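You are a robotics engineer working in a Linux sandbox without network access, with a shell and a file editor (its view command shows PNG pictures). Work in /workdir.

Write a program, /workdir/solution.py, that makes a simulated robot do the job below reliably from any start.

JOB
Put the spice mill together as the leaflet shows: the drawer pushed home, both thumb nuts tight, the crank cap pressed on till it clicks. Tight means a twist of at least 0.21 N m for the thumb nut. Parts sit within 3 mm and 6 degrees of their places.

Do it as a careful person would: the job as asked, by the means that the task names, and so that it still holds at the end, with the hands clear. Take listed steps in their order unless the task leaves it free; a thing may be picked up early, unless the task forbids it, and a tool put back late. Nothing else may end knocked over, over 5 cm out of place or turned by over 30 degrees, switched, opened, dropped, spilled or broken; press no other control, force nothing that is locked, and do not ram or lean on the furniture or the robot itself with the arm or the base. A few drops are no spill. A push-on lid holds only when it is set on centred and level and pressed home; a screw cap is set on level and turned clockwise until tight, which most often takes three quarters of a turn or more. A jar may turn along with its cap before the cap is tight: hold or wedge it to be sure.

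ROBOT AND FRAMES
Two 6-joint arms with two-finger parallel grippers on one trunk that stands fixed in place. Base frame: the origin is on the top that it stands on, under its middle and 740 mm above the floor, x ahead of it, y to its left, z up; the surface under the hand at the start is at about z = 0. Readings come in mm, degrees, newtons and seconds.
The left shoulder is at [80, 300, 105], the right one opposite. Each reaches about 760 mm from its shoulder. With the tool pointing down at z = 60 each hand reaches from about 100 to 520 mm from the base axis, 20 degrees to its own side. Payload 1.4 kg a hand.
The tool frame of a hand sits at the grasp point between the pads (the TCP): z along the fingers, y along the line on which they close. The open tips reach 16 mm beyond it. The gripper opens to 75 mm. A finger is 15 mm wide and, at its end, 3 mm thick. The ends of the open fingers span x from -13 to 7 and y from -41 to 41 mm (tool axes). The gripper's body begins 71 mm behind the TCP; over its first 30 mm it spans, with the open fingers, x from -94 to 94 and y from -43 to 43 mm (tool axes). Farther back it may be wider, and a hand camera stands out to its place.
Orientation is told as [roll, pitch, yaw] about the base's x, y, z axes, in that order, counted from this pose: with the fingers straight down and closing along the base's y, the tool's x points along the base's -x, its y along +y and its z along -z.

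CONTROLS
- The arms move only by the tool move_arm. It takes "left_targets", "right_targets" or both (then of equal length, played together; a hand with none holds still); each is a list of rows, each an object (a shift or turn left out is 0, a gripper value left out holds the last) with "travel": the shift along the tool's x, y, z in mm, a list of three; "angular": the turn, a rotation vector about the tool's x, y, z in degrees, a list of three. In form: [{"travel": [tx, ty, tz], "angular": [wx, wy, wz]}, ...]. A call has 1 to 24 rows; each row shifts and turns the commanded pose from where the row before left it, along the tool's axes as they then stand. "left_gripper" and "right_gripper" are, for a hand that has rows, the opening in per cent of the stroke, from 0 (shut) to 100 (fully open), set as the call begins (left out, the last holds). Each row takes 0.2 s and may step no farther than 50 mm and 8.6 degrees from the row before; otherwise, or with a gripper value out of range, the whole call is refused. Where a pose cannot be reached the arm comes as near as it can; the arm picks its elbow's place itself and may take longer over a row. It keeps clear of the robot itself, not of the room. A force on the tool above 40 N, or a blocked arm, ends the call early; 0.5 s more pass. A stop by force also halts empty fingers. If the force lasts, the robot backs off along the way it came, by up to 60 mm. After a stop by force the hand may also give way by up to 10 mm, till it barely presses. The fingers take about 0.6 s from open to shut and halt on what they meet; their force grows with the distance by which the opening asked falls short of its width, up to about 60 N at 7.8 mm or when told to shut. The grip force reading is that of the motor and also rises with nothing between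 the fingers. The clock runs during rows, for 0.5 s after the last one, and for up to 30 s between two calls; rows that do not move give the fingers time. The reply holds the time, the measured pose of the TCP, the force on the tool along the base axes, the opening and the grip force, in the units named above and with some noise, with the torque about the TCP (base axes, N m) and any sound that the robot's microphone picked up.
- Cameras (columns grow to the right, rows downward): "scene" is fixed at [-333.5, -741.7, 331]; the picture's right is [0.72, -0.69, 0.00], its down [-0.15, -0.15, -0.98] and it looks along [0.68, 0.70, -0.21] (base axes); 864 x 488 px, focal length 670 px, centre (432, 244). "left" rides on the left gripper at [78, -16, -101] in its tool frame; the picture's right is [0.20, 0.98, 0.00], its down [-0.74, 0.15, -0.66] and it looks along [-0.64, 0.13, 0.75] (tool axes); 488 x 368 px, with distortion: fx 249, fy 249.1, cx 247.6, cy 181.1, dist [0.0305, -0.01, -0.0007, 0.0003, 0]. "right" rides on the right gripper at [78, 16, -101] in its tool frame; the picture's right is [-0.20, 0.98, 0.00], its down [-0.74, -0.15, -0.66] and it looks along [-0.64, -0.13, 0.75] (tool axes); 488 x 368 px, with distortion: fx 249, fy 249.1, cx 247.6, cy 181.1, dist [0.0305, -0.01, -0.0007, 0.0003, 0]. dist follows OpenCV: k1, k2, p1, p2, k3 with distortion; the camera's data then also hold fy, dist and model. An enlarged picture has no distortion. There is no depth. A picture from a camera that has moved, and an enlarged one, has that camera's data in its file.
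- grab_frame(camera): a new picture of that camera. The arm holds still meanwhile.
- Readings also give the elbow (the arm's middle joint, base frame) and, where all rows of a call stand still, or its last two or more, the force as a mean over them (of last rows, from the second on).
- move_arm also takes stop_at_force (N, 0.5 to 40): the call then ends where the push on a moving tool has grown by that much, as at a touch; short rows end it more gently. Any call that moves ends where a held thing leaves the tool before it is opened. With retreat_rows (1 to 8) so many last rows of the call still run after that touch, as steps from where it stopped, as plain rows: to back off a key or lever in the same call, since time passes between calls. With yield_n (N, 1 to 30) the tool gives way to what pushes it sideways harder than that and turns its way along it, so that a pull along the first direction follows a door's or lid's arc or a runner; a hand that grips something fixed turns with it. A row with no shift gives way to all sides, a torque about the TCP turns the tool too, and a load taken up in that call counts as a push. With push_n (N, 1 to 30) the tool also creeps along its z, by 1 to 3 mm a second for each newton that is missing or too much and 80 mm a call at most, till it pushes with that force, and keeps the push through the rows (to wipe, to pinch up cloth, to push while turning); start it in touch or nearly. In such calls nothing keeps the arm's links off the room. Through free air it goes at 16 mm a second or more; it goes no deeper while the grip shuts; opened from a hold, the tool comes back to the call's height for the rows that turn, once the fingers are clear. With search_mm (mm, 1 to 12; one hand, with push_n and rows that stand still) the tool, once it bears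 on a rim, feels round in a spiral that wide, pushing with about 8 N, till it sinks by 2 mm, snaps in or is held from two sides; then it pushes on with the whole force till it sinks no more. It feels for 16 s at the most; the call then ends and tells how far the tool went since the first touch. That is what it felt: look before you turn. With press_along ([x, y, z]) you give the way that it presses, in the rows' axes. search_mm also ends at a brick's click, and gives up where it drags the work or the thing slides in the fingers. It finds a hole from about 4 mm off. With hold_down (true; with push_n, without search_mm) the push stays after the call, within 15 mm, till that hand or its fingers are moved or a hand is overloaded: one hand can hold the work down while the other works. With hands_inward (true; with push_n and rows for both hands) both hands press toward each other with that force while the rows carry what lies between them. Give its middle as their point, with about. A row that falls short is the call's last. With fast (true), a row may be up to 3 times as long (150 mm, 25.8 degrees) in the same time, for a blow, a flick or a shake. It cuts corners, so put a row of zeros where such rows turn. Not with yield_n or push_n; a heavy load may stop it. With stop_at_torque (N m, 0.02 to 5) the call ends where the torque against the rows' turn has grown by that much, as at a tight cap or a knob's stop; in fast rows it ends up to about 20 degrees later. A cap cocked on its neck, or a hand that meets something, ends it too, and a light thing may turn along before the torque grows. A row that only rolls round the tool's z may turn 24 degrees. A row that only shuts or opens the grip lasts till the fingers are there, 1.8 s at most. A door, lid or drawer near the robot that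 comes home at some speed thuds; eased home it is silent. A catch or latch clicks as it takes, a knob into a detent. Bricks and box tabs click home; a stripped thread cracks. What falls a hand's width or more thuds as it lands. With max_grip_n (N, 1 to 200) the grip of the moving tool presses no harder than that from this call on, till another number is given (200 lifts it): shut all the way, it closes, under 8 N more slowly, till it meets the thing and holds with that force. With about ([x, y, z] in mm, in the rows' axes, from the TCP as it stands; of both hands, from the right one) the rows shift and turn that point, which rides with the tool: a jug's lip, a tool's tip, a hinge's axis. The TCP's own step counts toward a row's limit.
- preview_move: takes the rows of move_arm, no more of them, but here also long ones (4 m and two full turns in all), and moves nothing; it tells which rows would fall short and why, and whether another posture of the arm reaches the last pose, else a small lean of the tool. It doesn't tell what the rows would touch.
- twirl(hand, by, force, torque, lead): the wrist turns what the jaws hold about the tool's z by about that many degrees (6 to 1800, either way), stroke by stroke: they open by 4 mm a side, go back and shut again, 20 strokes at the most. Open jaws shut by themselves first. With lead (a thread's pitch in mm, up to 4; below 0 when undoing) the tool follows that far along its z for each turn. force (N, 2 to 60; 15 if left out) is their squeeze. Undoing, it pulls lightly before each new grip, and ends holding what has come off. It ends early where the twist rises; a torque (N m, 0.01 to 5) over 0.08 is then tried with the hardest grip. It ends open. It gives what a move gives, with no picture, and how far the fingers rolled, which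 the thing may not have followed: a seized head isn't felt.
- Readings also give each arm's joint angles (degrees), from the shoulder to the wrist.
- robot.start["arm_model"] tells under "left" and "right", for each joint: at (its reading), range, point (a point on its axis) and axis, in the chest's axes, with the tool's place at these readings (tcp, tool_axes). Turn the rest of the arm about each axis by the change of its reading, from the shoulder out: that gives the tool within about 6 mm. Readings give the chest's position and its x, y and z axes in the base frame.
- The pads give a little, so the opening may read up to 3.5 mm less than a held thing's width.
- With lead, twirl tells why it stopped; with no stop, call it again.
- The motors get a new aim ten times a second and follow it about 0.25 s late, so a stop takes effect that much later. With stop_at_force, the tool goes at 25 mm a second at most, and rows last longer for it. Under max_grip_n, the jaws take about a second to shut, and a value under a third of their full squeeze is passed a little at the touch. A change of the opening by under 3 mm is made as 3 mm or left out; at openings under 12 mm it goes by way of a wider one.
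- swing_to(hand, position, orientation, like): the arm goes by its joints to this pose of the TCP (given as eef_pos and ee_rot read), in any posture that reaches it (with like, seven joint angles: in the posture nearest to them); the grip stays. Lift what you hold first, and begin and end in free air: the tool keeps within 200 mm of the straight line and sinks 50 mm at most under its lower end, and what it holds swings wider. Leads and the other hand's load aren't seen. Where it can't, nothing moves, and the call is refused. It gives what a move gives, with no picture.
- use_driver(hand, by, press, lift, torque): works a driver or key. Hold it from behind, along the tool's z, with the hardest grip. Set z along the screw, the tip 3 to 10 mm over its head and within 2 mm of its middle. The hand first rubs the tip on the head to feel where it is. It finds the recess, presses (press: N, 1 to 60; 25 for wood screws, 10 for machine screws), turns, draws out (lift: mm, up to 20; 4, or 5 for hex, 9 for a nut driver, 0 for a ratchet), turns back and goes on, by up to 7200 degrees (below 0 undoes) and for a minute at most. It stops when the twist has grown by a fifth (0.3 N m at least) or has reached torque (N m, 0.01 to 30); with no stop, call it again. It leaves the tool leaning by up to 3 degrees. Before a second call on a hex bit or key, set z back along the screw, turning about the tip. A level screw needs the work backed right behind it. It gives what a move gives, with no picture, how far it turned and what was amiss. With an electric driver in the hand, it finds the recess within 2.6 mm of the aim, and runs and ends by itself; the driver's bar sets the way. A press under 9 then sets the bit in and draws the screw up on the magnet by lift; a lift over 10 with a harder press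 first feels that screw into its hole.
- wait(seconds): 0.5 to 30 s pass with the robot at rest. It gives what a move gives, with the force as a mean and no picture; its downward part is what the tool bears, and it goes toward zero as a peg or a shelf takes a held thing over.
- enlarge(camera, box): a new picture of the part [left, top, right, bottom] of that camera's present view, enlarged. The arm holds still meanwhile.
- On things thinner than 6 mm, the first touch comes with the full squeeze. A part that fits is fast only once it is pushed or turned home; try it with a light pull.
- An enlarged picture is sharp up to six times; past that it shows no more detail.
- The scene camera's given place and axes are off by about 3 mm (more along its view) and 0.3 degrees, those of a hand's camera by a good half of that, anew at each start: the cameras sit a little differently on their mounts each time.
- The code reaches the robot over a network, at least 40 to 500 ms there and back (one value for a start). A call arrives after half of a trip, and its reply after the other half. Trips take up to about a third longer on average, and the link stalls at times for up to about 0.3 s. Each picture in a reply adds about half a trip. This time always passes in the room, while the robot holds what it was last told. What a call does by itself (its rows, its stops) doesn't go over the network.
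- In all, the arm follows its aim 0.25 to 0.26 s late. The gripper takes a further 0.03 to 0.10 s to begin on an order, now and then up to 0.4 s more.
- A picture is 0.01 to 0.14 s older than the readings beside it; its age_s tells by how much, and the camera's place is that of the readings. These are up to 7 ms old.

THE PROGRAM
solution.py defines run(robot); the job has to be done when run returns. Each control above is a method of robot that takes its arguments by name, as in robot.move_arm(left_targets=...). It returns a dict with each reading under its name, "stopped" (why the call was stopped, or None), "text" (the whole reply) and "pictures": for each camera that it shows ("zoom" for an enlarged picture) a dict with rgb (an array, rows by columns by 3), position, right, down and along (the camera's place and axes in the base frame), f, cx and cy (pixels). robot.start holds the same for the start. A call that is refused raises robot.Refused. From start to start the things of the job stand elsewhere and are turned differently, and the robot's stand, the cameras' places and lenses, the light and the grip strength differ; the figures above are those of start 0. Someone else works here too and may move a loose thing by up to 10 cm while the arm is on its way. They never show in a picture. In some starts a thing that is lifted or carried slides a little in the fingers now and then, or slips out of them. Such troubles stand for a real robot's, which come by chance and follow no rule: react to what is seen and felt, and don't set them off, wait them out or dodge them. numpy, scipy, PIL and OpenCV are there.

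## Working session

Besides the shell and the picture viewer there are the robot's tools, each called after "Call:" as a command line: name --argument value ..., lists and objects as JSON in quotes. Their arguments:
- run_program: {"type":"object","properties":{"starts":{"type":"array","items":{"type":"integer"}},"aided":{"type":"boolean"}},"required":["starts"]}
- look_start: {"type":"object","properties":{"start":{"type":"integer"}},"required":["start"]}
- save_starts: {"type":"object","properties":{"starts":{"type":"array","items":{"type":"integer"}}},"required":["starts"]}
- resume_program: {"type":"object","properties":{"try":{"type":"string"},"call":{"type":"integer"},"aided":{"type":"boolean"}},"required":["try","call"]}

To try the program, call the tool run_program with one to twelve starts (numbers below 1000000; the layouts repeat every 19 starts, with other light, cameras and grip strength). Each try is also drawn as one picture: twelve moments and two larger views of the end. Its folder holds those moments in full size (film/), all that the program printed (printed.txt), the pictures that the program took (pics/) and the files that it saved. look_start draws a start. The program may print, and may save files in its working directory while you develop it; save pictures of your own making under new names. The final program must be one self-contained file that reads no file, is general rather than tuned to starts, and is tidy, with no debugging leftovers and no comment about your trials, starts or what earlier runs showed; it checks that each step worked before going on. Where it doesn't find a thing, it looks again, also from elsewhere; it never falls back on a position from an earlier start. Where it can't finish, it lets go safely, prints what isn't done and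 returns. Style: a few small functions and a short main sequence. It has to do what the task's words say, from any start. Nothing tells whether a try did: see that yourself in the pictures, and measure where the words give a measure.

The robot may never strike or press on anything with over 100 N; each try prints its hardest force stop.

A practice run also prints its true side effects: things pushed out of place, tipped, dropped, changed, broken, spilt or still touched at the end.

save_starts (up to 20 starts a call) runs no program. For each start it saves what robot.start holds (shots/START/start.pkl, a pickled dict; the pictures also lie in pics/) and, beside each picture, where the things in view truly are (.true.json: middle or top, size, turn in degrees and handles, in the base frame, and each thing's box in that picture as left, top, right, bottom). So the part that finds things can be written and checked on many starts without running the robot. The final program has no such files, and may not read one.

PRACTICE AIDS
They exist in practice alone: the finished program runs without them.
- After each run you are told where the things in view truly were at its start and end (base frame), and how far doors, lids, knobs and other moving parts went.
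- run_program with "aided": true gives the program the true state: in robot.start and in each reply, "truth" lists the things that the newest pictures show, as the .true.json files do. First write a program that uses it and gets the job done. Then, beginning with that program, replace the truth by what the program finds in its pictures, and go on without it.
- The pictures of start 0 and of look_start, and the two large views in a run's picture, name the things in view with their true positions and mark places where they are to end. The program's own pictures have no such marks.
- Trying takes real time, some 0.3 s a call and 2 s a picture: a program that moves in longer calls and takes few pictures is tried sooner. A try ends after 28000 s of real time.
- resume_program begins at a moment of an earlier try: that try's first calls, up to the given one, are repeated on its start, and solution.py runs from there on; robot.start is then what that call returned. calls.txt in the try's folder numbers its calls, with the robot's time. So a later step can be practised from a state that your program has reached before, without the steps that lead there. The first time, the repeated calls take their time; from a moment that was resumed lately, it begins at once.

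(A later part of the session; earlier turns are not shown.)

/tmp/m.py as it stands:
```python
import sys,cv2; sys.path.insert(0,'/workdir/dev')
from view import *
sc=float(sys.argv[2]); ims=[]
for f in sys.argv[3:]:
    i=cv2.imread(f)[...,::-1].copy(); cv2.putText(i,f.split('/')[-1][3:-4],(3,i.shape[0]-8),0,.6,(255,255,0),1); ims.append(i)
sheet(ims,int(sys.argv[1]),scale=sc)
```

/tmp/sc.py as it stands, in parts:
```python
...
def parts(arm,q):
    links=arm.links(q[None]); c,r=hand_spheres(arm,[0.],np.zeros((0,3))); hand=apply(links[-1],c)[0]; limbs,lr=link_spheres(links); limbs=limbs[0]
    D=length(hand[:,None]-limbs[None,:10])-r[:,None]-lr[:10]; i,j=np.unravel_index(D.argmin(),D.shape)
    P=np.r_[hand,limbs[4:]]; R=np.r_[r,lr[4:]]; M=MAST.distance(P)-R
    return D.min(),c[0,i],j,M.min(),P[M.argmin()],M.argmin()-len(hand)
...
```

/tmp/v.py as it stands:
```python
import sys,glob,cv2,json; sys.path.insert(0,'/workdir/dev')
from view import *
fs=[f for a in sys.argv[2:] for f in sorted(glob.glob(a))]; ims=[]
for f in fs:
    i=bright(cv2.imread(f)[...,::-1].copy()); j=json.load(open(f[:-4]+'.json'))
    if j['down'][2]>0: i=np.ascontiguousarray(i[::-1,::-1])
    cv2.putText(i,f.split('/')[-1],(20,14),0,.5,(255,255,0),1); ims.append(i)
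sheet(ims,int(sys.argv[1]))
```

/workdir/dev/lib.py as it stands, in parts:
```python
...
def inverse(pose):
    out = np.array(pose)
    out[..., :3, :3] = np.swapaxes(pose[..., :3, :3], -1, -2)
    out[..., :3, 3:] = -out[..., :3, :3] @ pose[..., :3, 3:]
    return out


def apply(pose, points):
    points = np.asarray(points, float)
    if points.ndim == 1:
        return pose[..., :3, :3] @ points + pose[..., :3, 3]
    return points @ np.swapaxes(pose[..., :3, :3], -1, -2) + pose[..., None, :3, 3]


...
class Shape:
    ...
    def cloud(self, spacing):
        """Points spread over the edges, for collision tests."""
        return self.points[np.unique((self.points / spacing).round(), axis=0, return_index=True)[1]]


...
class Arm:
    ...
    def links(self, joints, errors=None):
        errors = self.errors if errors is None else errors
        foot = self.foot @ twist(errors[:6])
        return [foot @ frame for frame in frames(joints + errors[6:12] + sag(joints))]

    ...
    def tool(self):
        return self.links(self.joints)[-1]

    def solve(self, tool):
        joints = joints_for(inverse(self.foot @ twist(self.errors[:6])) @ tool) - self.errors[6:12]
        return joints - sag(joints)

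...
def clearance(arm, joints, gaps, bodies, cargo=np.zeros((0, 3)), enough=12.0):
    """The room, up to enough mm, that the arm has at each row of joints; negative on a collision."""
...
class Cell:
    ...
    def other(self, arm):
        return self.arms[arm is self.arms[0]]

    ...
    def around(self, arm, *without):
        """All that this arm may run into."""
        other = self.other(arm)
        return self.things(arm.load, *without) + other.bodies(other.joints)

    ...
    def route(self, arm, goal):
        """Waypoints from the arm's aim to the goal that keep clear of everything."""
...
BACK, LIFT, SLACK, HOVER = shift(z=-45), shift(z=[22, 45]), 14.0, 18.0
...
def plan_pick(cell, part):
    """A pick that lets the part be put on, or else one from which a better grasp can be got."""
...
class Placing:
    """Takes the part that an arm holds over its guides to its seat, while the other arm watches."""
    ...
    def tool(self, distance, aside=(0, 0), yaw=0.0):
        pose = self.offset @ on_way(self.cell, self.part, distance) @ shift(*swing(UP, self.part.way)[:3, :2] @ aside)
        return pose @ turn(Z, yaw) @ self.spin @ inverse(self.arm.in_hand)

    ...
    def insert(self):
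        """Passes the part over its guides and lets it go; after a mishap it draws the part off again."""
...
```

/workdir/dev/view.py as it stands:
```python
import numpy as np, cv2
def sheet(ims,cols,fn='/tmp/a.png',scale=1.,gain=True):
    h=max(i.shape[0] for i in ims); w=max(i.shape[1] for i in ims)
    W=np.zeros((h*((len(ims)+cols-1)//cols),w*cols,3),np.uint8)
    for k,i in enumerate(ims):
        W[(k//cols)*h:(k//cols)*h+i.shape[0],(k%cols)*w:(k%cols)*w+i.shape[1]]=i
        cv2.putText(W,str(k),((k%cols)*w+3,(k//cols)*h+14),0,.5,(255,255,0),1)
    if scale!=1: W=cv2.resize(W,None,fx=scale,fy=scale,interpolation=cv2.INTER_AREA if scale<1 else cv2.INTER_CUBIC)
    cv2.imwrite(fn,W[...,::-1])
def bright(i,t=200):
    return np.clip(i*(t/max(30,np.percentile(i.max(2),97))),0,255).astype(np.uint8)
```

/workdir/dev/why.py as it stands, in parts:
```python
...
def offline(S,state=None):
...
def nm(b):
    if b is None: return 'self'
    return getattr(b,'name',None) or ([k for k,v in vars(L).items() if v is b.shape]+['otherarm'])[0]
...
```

View /tmp/a.png

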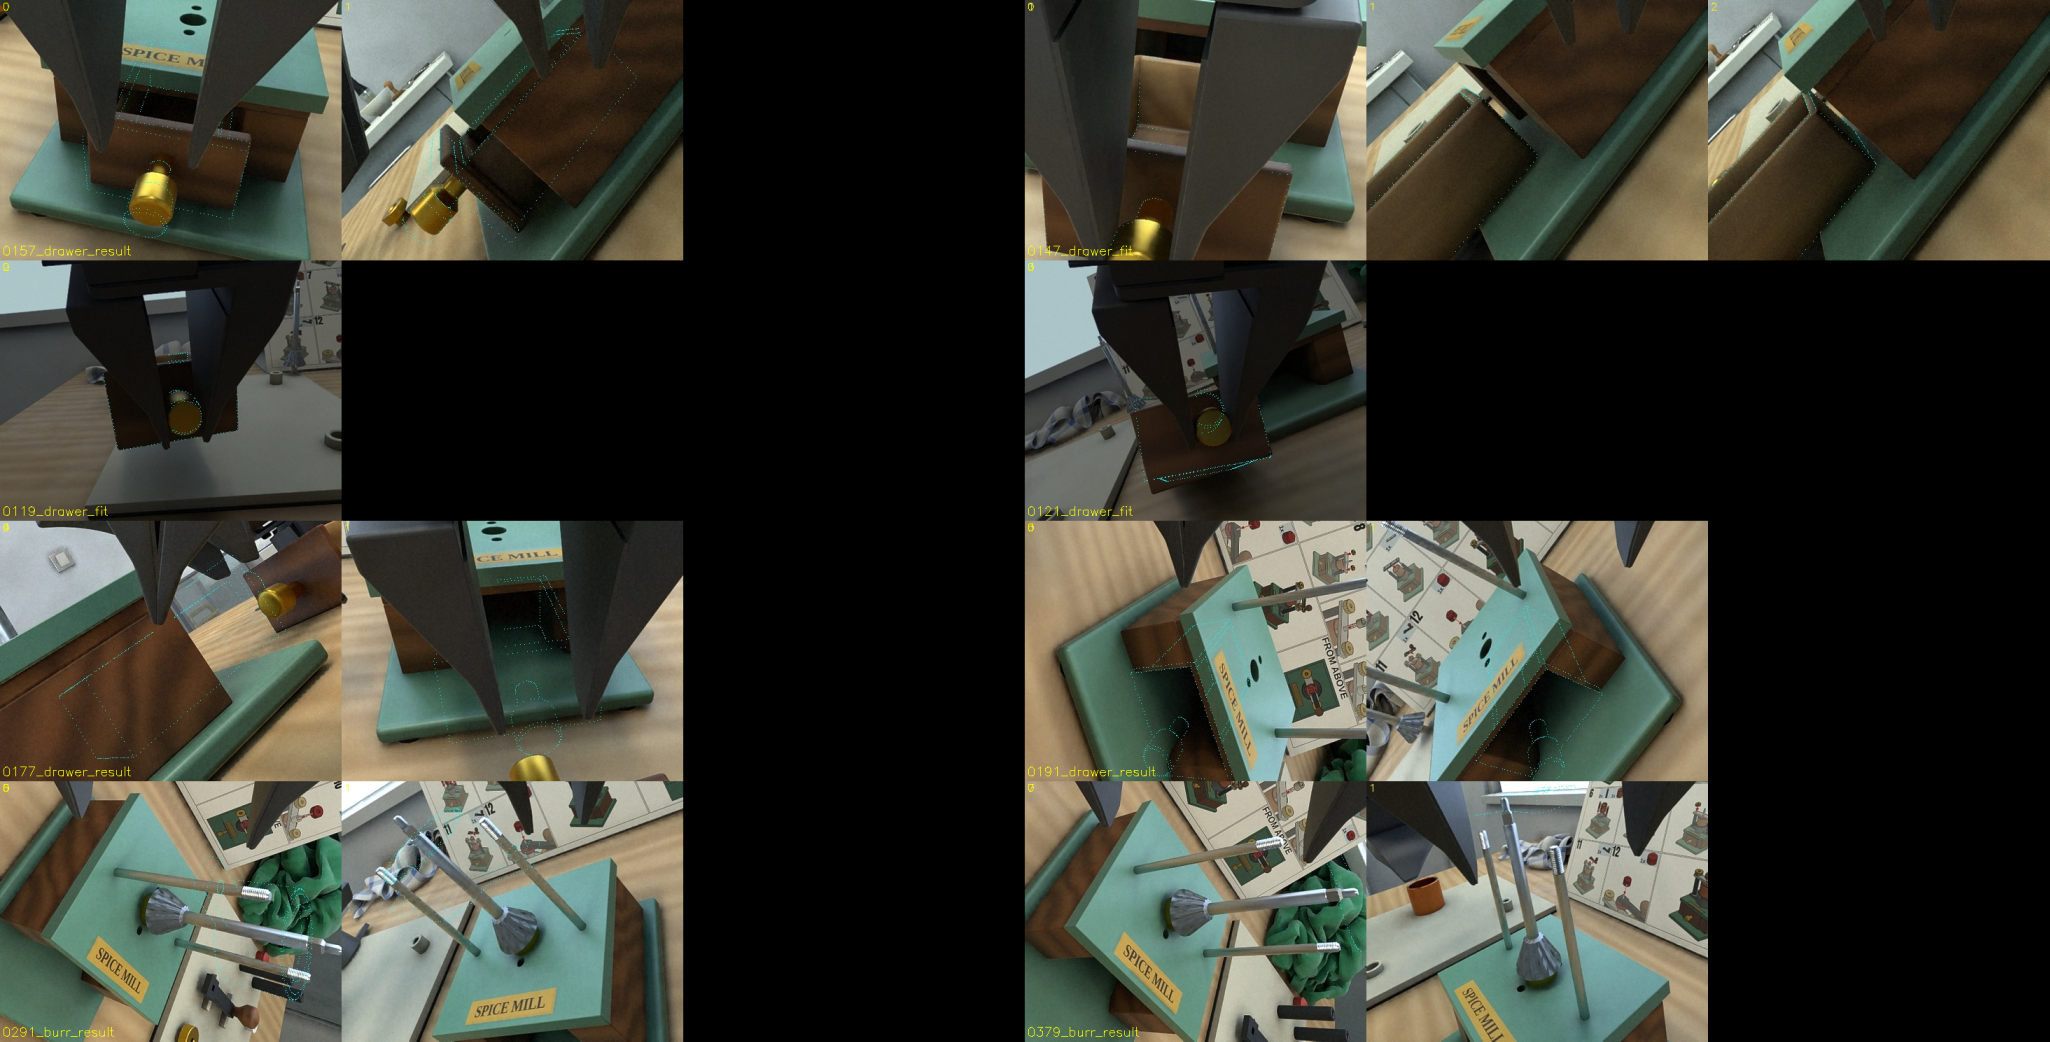

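```bash
cd /workdir/runs; ls 047_start8/pics | tr '\n' ' ' | tail -c 900; python3 - <<'E'
import sys; sys.path.insert(0,'/workdir/dev')
from view import *
import cv2
sheet([cv2.imread(f'/workdir/shots/{s}/pics/000_scene.png')[...,::-1].copy() for s in (8,9,13,3,0,1)],2,scale=1)
E
```

```text
zoom.png 344_zoom.json 344_zoom.png 348_zoom.json 348_zoom.png 350_zoom.json 350_zoom.png 355_zoom.json 355_zoom.png 364_zoom.json 364_zoom.png 367_zoom.json 367_zoom.png 369_zoom.json 369_zoom.png 373_left.json 373_left.png 374_zoom.json 374_zoom.png 375_zoom.json 375_zoom.png 378_left.json 378_left.png 380_left.json 380_left.png 382_left.json 382_left.png 384_left.json 384_left.png 385_zoom.json 385_zoom.png 387_left.json 387_left.png 389_left.json 389_left.png 391_left.json 391_left.png 393_left.json 393_left.png 395_left.json 395_left.png 398_left.json 398_left.png 400_left.json 400_left.png 404_zoom.json 404_zoom.png 406_zoom.json 406_zoom.png 410_zoom.json 410_zoom.png 414_zoom.json 414_zoom.png 416_zoom.json 416_zoom.png 420_zoom.json 420_zoom.png 422_zoom.json 422_zoom.png 427_zoom.json 427_zoom.png 429_zoom.json 429_zoom.png 434_zoom.json 434_zoom.png 436_zoom.json 436_zoom.png 
```

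View /tmp/a.png

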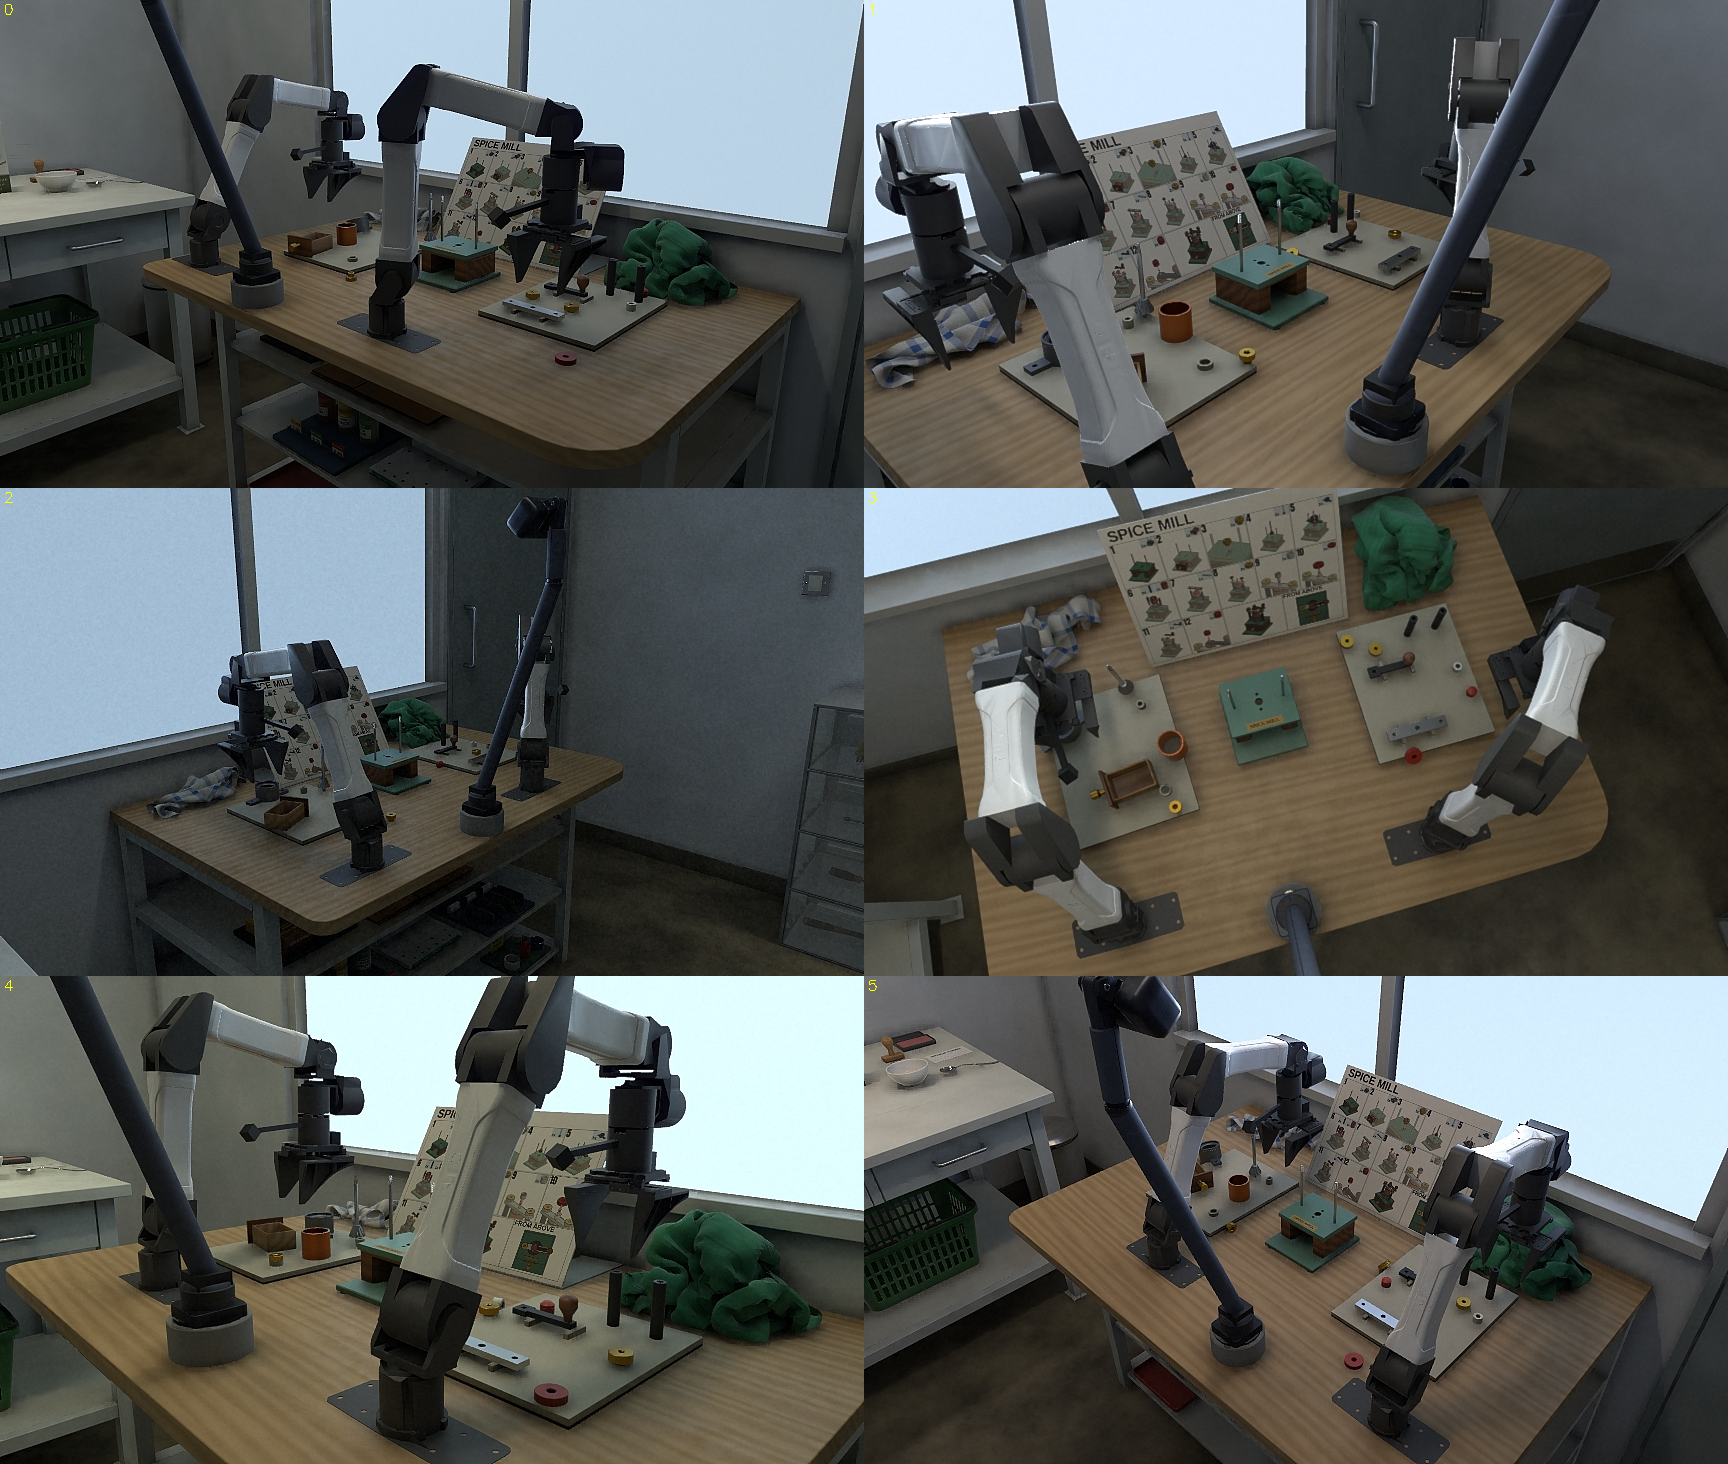

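```bash
cd /workdir/runs/047_start8; ls pics | sed -n 1,400p | grep json | tr '\n' ' ' | cut -c1-1500; sed -n 117,124p calls.txt; cat /workdir/dev/view.py; grep -E '^(11[6-9]|12[0-2]) ' joints.txt
```

```text
000_left.json 000_right.json 000_scene.json 011_left.json 015_right.json 020_zoom.json 022_zoom.json 027_zoom.json 030_zoom.json 032_zoom.json 035_zoom.json 037_zoom.json 040_zoom.json 046_zoom.json 049_zoom.json 051_zoom.json 054_zoom.json 056_zoom.json 060_zoom.json 063_zoom.json 065_zoom.json 069_left.json 070_zoom.json 072_zoom.json 075_zoom.json 078_zoom.json 080_left.json 081_zoom.json 083_zoom.json 084_zoom.json 087_zoom.json 089_zoom.json 092_zoom.json 097_right.json 098_zoom.json 099_zoom.json 100_zoom.json 102_zoom.json 103_zoom.json 104_zoom.json 105_zoom.json 106_zoom.json 107_zoom.json 109_zoom.json 110_zoom.json 111_zoom.json 112_zoom.json 113_zoom.json 116_zoom.json 119_zoom.json 122_zoom.json 124_zoom.json 126_zoom.json 129_zoom.json 131_zoom.json 134_zoom.json 136_zoom.json 141_zoom.json 143_zoom.json 150_zoom.json 153_zoom.json 158_zoom.json 160_zoom.json 161_zoom.json 168_zoom.json 170_zoom.json 171_zoom.json 178_zoom.json 180_zoom.json 181_zoom.json 188_zoom.json 190_zoom.json 191_zoom.json 196_zoom.json 200_zoom.json 201_zoom.json 203_zoom.json 214_zoom.json 215_zoom.json 223_left.json 226_right.json 228_zoom.json 230_zoom.json 235_zoom.json 237_zoom.json 244_zoom.json 255_zoom.json 257_zoom.json 264_zoom.json 268_zoom.json 272_zoom.json 273_zoom.json 281_zoom.json 282_zoom.json 289_zoom.json 291_zoom.json 296_zoom.json 298_zoom.json 302_zoom.json 304_zoom.json 313_zoom.json 314_zoom.json 319_zoom.json 321_zoom.json 334_zoom.json 336_zoom.json 339_left.js
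117 324.8 s move_arm
118 327.1 s move_arm
119 327.3 s enlarge
120 332.8 s move_arm
121 333.1 s enlarge
122 354.6 s move_arm
123 360.4 s move_arm
124 362.1 s move_arm
import numpy as np, cv2
def sheet(ims,cols,fn='/tmp/a.png',scale=1.,gain=True):
    h=max(i.shape[0] for i in ims); w=max(i.shape[1] for i in ims)
    W=np.zeros((h*((len(ims)+cols-1)//cols),w*cols,3),np.uint8)
    for k,i in enumerate(ims):
        W[(k//cols)*h:(k//cols)*h+i.shape[0],(k%cols)*w:(k%cols)*w+i.shape[1]]=i
        cv2.putText(W,str(k),((k%cols)*w+3,(k//cols)*h+14),0,.5,(255,255,0),1)
    if scale!=1: W=cv2.resize(W,None,fx=scale,fy=scale,interpolation=cv2.INTER_AREA if scale<1 else cv2.INTER_CUBIC)
    cv2.imwrite(fn,W[...,::-1])
def bright(i,t=200):
    return np.clip(i*(t/max(30,np.percentile(i.max(2),97))),0,255).astype(np.uint8)
116 r None 0--+00 [-0.1  -0.21 -0.01  0.04  0.02  0.04] [-0.6, 0.1, -0.1] [0.02, 0.01, -0.08]
118 r drawer 0+-+00 [ 0.07 -0.3  -0.33  0.18 -0.01 -0.03] [-1.4, -5.0, -2.6] [0.03, 0.06, -0.01]
120 r drawer --+--+ [-1.84  1.71  2.96  9.63 -8.7   0.32] [-5.9, 8.2, 5.8] [0.47, -0.23, 0.6]
122 r drawer ---+++ [-0.5   0.3   0.22  0.08  0.82  0.08] [0.7, 0.9, -2.2] [0.02, -0.01, -0.04]
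```

```bash
cd /workdir/runs/047_start8; grep -E '^(11[6-9]|12[0-2]) ' texts.txt | sed -E 's/\| left_[^|]*//g' | cut -c1-600; cat > /tmp/w4.py <<'E'
import sys; sys.path.insert(0,'/workdir/dev')
from why import *
L.note=lambda *a,**k:0
cell=offline(8,'/workdir/runs/047_start8/state_s0.pkl'); p=cell.parts[0]
k=plan_pick(cell,p); a=k.arm; print(a.name,k.tool[:3,3],k.grasp[:3,3])
a.load=p; a.in_hand=inverse(k.grasp); a.gap=16.8; a.goal=a.motors=a.aim=a.solve(LIFT[-1]@k.tool)
o=cell.other(a); o.motors=o.aim=o.goal=o.rest
pl=Placing(cell,a); t=pl.tool(105); print('hover',t[:3,3],a.solve(t))
w=cell.route(a,a.solve(t)); print(np.round(w))
path=np.concatenate([np.linspace(x,y,15) for x,y in zip([a.goal,*w],w)])
cargo=apply(a.in_hand,p.shape.cloud(6))
for j in path:
    T=a.links(j)[-1]; r={nm(b):clearance(a,j[None],a.gap,[b],cargo,enough=40)[0].round() for b in cell.around(a)}
    print(j.round(),T[:3,3].round(),apply(T@a.in_hand,(86,0,0)).round(),{k:int(v) for k,v in r.items() if v<30})
E
python3 /tmp/w4.py; python3 /tmp/v.py 2 pics/141_zoom.png pics/143_zoom.png
```

```text
116 move_arm {} clock: 323.3 | right_eef_pos: [197.9, 161.5, 45.0] | right_ee_rot: [-0.1, -29.6, 12.7] | right_force: [-0.6, 0.1, -0.1] | right_ft_torque: [0.02, 0.01, -0.08] | right_finger_gap: 30.9 | right_finger_force: 0.0 | right_joint angles: [78.1, 41.2, 0.0, 67.2, 58.4, 116.8, 62.3] | right_elbow: [100.0, -110.0, 303.9] | right joints allow a turn about the tool's z of: [50.0, -190.0] | chest position: [0.0, 0.0, 104.9] | chest axes: [[1.0, 0.0, 0.0], [0.0, 1.0, 0.0], [0.0, 0.0, 1.0]]
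117 move_arm {'right_gripper': 9.866666666666665} clock: 324.8 | right_eef_pos: [197.9, 161.4, 45.0] | right_ee_rot: [-0.2, -29.6, 12.7] | right_force: [0.4, 0.2, 0.0] | right_mean force: [0.09, -0.03, 0.11] | right_ft_torque: [-0.02, 0.04, -0.01] | right_finger_gap: 16.8 | right_finger_force: 48.8 | right_joint angles: [78.1, 41.2, 0.0, 67.2, 58.5, 116.8, 62.3] | right_elbow: [100.0, -110.0, 303.9] | right joints allow a turn about the tool's z of: [50.0, -190.0] | chest position: [0.0, 0.0, 104.9] | chest axes: [[1.0, 0.0, 0.0], [0.0, 1.0, 0.0], [0.0, 0.0, 1.0]]
118 move_arm {} clock: 327.1 | right_eef_pos: [197.9, 160.0, 86.0] | right_ee_rot: [-0.7, -29.4, 13.0] | right_force: [-1.4, -5.0, -2.6] | right_ft_torque: [0.03, 0.06, -0.01] | right_finger_gap: 16.8 | right_finger_force: 49.2 | right_joint angles: [78.1, 41.4, 0.0, 57.5, 68.4, 116.7, 62.2] | right_elbow: [100.1, -110.0, 303.0] | right joints allow a turn about the tool's z of: [50.0, -190.0] | chest position: [0.0, 0.0, 104.9] | chest axes: [[1.0, 0.0, 0.0], [0.0, 1.0, 0.0], [0.0, 0.0, 1.0]]
119 enlarge {'camera': 'right', 'box': [110, 80, 411, 307]} 1.64 times; it has an f, cx and cy of its own
120 move_arm {} clock: 332.8 | right_eef_pos: [205.8, -124.3, 72.2] | right_ee_rot: [18.0, -32.6, -2.4] | right_force: [-5.9, 8.2, 5.8] | right_ft_torque: [0.47, -0.23, 0.6] | right_finger_gap: 17.1 | right_finger_force: 51.0 | right_joint angles: [52.9, -35.6, 0.0, 146.0, 35.3, 104.2, 45.6] | right_elbow: [-21.1, -406.1, 320.1] | right joints allow a turn about the tool's z of: [70.0, -30.0] | chest position: [0.0, 0.0, 104.9] | chest axes: [[1.0, 0.0, 0.0], [0.0, 1.0, 0.0], [0.0, 0.0, 1.0]]
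121 enlarge {'camera': 'right', 'box': [110, 80, 413, 308]} 1.63 times; it has an f, cx and cy of its own
122 move_arm {} clock: 354.6 | right_eef_pos: [268.8, -398.4, 312.6] | right_ee_rot: [-0.7, -58.6, -24.8] | right_force: [0.7, 0.9, -2.2] | right_ft_torque: [0.02, -0.01, -0.04] | right_finger_gap: 16.5 | right_finger_force: 48.3 | right_joint angles: [-24.7, -38.3, 0.0, 101.8, 58.0, 90.8, 0.1] | right_elbow: [-71.1, -240.2, 311.9] | right joints allow a turn about the tool's z of: [130.0, -130.0] | chest position: [0.0, 0.0, 104.9] | chest axes: [[1.0, 0.0, 0.0], [0.0, 1.0, 0.0], [0.0, 0.0, 1.0]]
right [185.66 162.15  41.75] [-35.67  -0.    29.75]
hover [ 190.15 -185.82   42.75] [ 51.28 -34.2  148.56  45.49 -22.88 -45.37]
[[ 62. -23. 124.  62. -18. -39.]
 [ 51. -34. 149.  45. -23. -45.]]
[ 78.  41.  58.  68. -27. -62.] [186. 162.  87.] [304. 189.  57.] {'hopper': 27}
[ 77.  36.  62.  67. -26. -60.] [190. 144.  99.] [308. 171.  69.] {'hopper': 27}
[ 76.  32.  67.  67. -26. -58.] [193. 125. 111.] [311. 152.  79.] {}
[ 75.  27.  72.  67. -25. -57.] [196. 105. 120.] [313. 133.  88.] {}
[ 73.  22.  77.  66. -24. -55.] [198.  84. 129.] [315. 113.  95.] {}
[ 72.  18.  81.  66. -24. -54.] [198.  63. 136.] [315.  93. 101.] {}
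[ 71.  13.  86.  65. -23. -52.] [198.  41. 141.] [314.  72. 105.] {}
[ 70.   9.  91.  65. -22. -51.] [197.  19. 144.] [313.  51. 108.] {}
[ 69.   4.  95.  65. -22. -49.] [195.  -3. 146.] [310.  30. 109.] {}
[ 68.  -0. 100.  64. -21. -47.] [193. -24. 147.] [307.   9. 108.] {}
[ 67.  -5. 105.  64. -20. -46.] [189. -46. 145.] [303. -12. 106.] {}
[ 65. -10. 110.  63. -20. -44.] [185. -67. 142.] [299. -32. 102.] {}
[ 64. -14. 114.  63. -19. -43.] [180. -88. 137.] [293. -52.  97.] {}
[ 63. -19. 119.  63. -18. -41.] [ 175. -108.  131.] [288. -71.  90.] {'MILL': 24}
[ 62. -23. 124.  62. -18. -39.] [ 169. -127.  123.] [281. -90.  81.] {}
[ 62. -23. 124.  62. -18. -39.] [ 169. -127.  123.] [281. -90.  81.] {}
[ 61. -24. 125.  61. -18. -40.] [ 172. -131.  117.] [285. -96.  76.] {'MILL': 27}
[ 61. -25. 127.  60. -18. -40.] [ 174. -135.  112.] [ 288. -102.   72.] {'MILL': 25}
[ 60. -26. 129.  59. -19. -41.] [ 176. -139.  106.] [ 291. -108.   67.] {'MILL': 22}
[ 59. -26. 131.  57. -19. -41.] [ 178. -143.  101.] [ 293. -115.   62.] {'MILL': 20}
[ 58. -27. 133.  56. -19. -42.] [ 179. -147.   95.] [ 296. -121.   57.] {'MILL': 18}
[ 57. -28. 134.  55. -20. -42.] [ 181. -151.   89.] [ 299. -128.   52.] {'MILL': 17}
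[ 57. -29. 136.  54. -20. -42.] [ 183. -155.   83.] [ 301. -135.   48.] {'MILL': 16}
[ 56. -30. 138.  53. -21. -43.] [ 184. -159.   78.] [ 303. -141.   43.] {'MILL': 14}
[ 55. -30. 140.  51. -21. -43.] [ 185. -164.   72.] [ 305. -148.   38.] {'MILL': 13}
[ 54. -31. 141.  50. -21. -44.] [ 187. -168.   66.] [ 307. -155.   33.] {'MILL': 13, 'BURR_BOARD': 29, 'PARTS_BOARD': 29, 'bush': 29, 'shaft': 29, 'burr': 29, 'hopper': 29, 'pillar': 29, 'bridge': 29, 'nut': 29, 'spacer': 29, 'ring': 29, 'crank': 29, 'cap': 29, 'BACKDROP': 29, 'STAND': 29, 'otherarm': 29, 'PALM': 29}
[ 54. -32. 143.  49. -22. -44.] [ 188. -172.   60.] [ 308. -162.   28.] {'MILL': 12, 'BURR_BOARD': 24, 'PARTS_BOARD': 24, 'bush': 24, 'shaft': 24, 'burr': 24, 'hopper': 24, 'pillar': 24, 'bridge': 24, 'nut': 24, 'spacer': 24, 'ring': 24, 'crank': 24, 'cap': 24, 'BACKDROP': 24, 'STAND': 24, 'otherarm': 24, 'PALM': 24}
[ 53. -33. 145.  48. -22. -45.] [ 189. -177.   54.] [ 310. -169.   23.] {'MILL': 8, 'BURR_BOARD': 19, 'PARTS_BOARD': 19, 'bush': 19, 'shaft': 19, 'burr': 19, 'hopper': 19, 'pillar': 19, 'bridge': 19, 'nut': 19, 'spacer': 19, 'ring': 19, 'crank': 19, 'cap': 19, 'BACKDROP': 19, 'STAND': 19, 'otherarm': 19, 'PALM': 19}
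[ 52. -33. 147.  47. -23. -45.] [ 189. -181.   49.] [ 311. -176.   18.] {'MILL': 3, 'BURR_BOARD': 14, 'PARTS_BOARD': 14, 'bush': 14, 'shaft': 14, 'burr': 14, 'hopper': 14, 'pillar': 14, 'bridge': 14, 'nut': 14, 'spacer': 14, 'ring': 14, 'crank': 14, 'cap': 14, 'BACKDROP': 14, 'STAND': 14, 'otherarm': 14, 'PALM': 14}
[ 51. -34. 149.  45. -23. -45.] [ 190. -186.   43.] [ 312. -183.   13.] {'MILL': -2, 'BURR_BOARD': 9, 'PARTS_BOARD': 9, 'bush': 9, 'shaft': 9, 'burr': 9, 'hopper': 9, 'pillar': 9, 'bridge': 9, 'nut': 9, 'spacer': 9, 'ring': 9, 'crank': 9, 'cap': 9, 'BACKDROP': 9, 'STAND': 9, 'otherarm': 9, 'PALM': 9}
```

View /tmp/a.png

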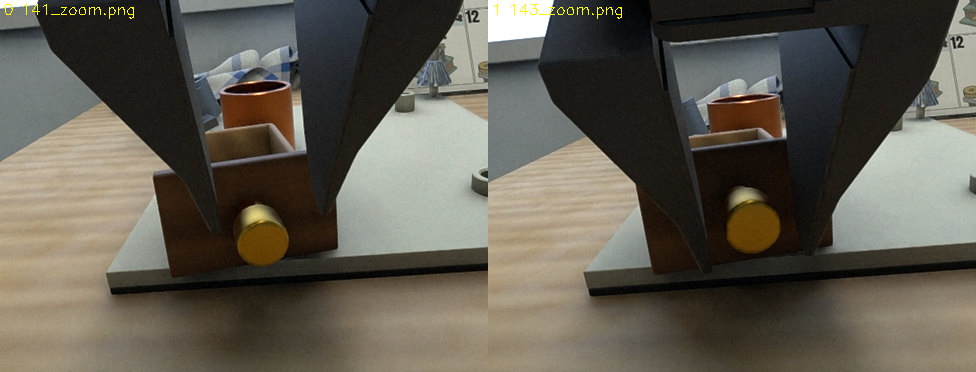

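```bash
cd /workdir/runs; sed -n '/^226 place/,/^235/p' 047_start8/notes.txt; python3 /tmp/m.py 2 1 047_start8/fit0226* 047_start8/fit0231* 047_start8/fit0275* 047_start8/fit0277* 
```

```text
226 place 4.90 0
231 slides [0.5 0.5] [-0.2 0.8 4.3] [-2.5 1.1 1.4]
231 mill 0.36 [-0.1 0.1 -0. -0.  0.  0.1]
231 anchor 0.37 [-0. -0. -0.1 -0.  0.1 -0. ]
231 anchor 0.38 [-0. -0.1 0.1 -0.1 -0.  0. ]
231 fit bush 0.31 [12.4 39.7] [-1.9 -0.6 0.4 -0.7 0.7 0. ]
231 miss [1.5 0.5 6.6] [0. 0.] [-0.5 0.9 0.3]
234 lined [0.5 0.5 4. ]
235 hop 0 8 [-0.4 -1.1 -2.6] [-0.9 0.6 0.2]
```

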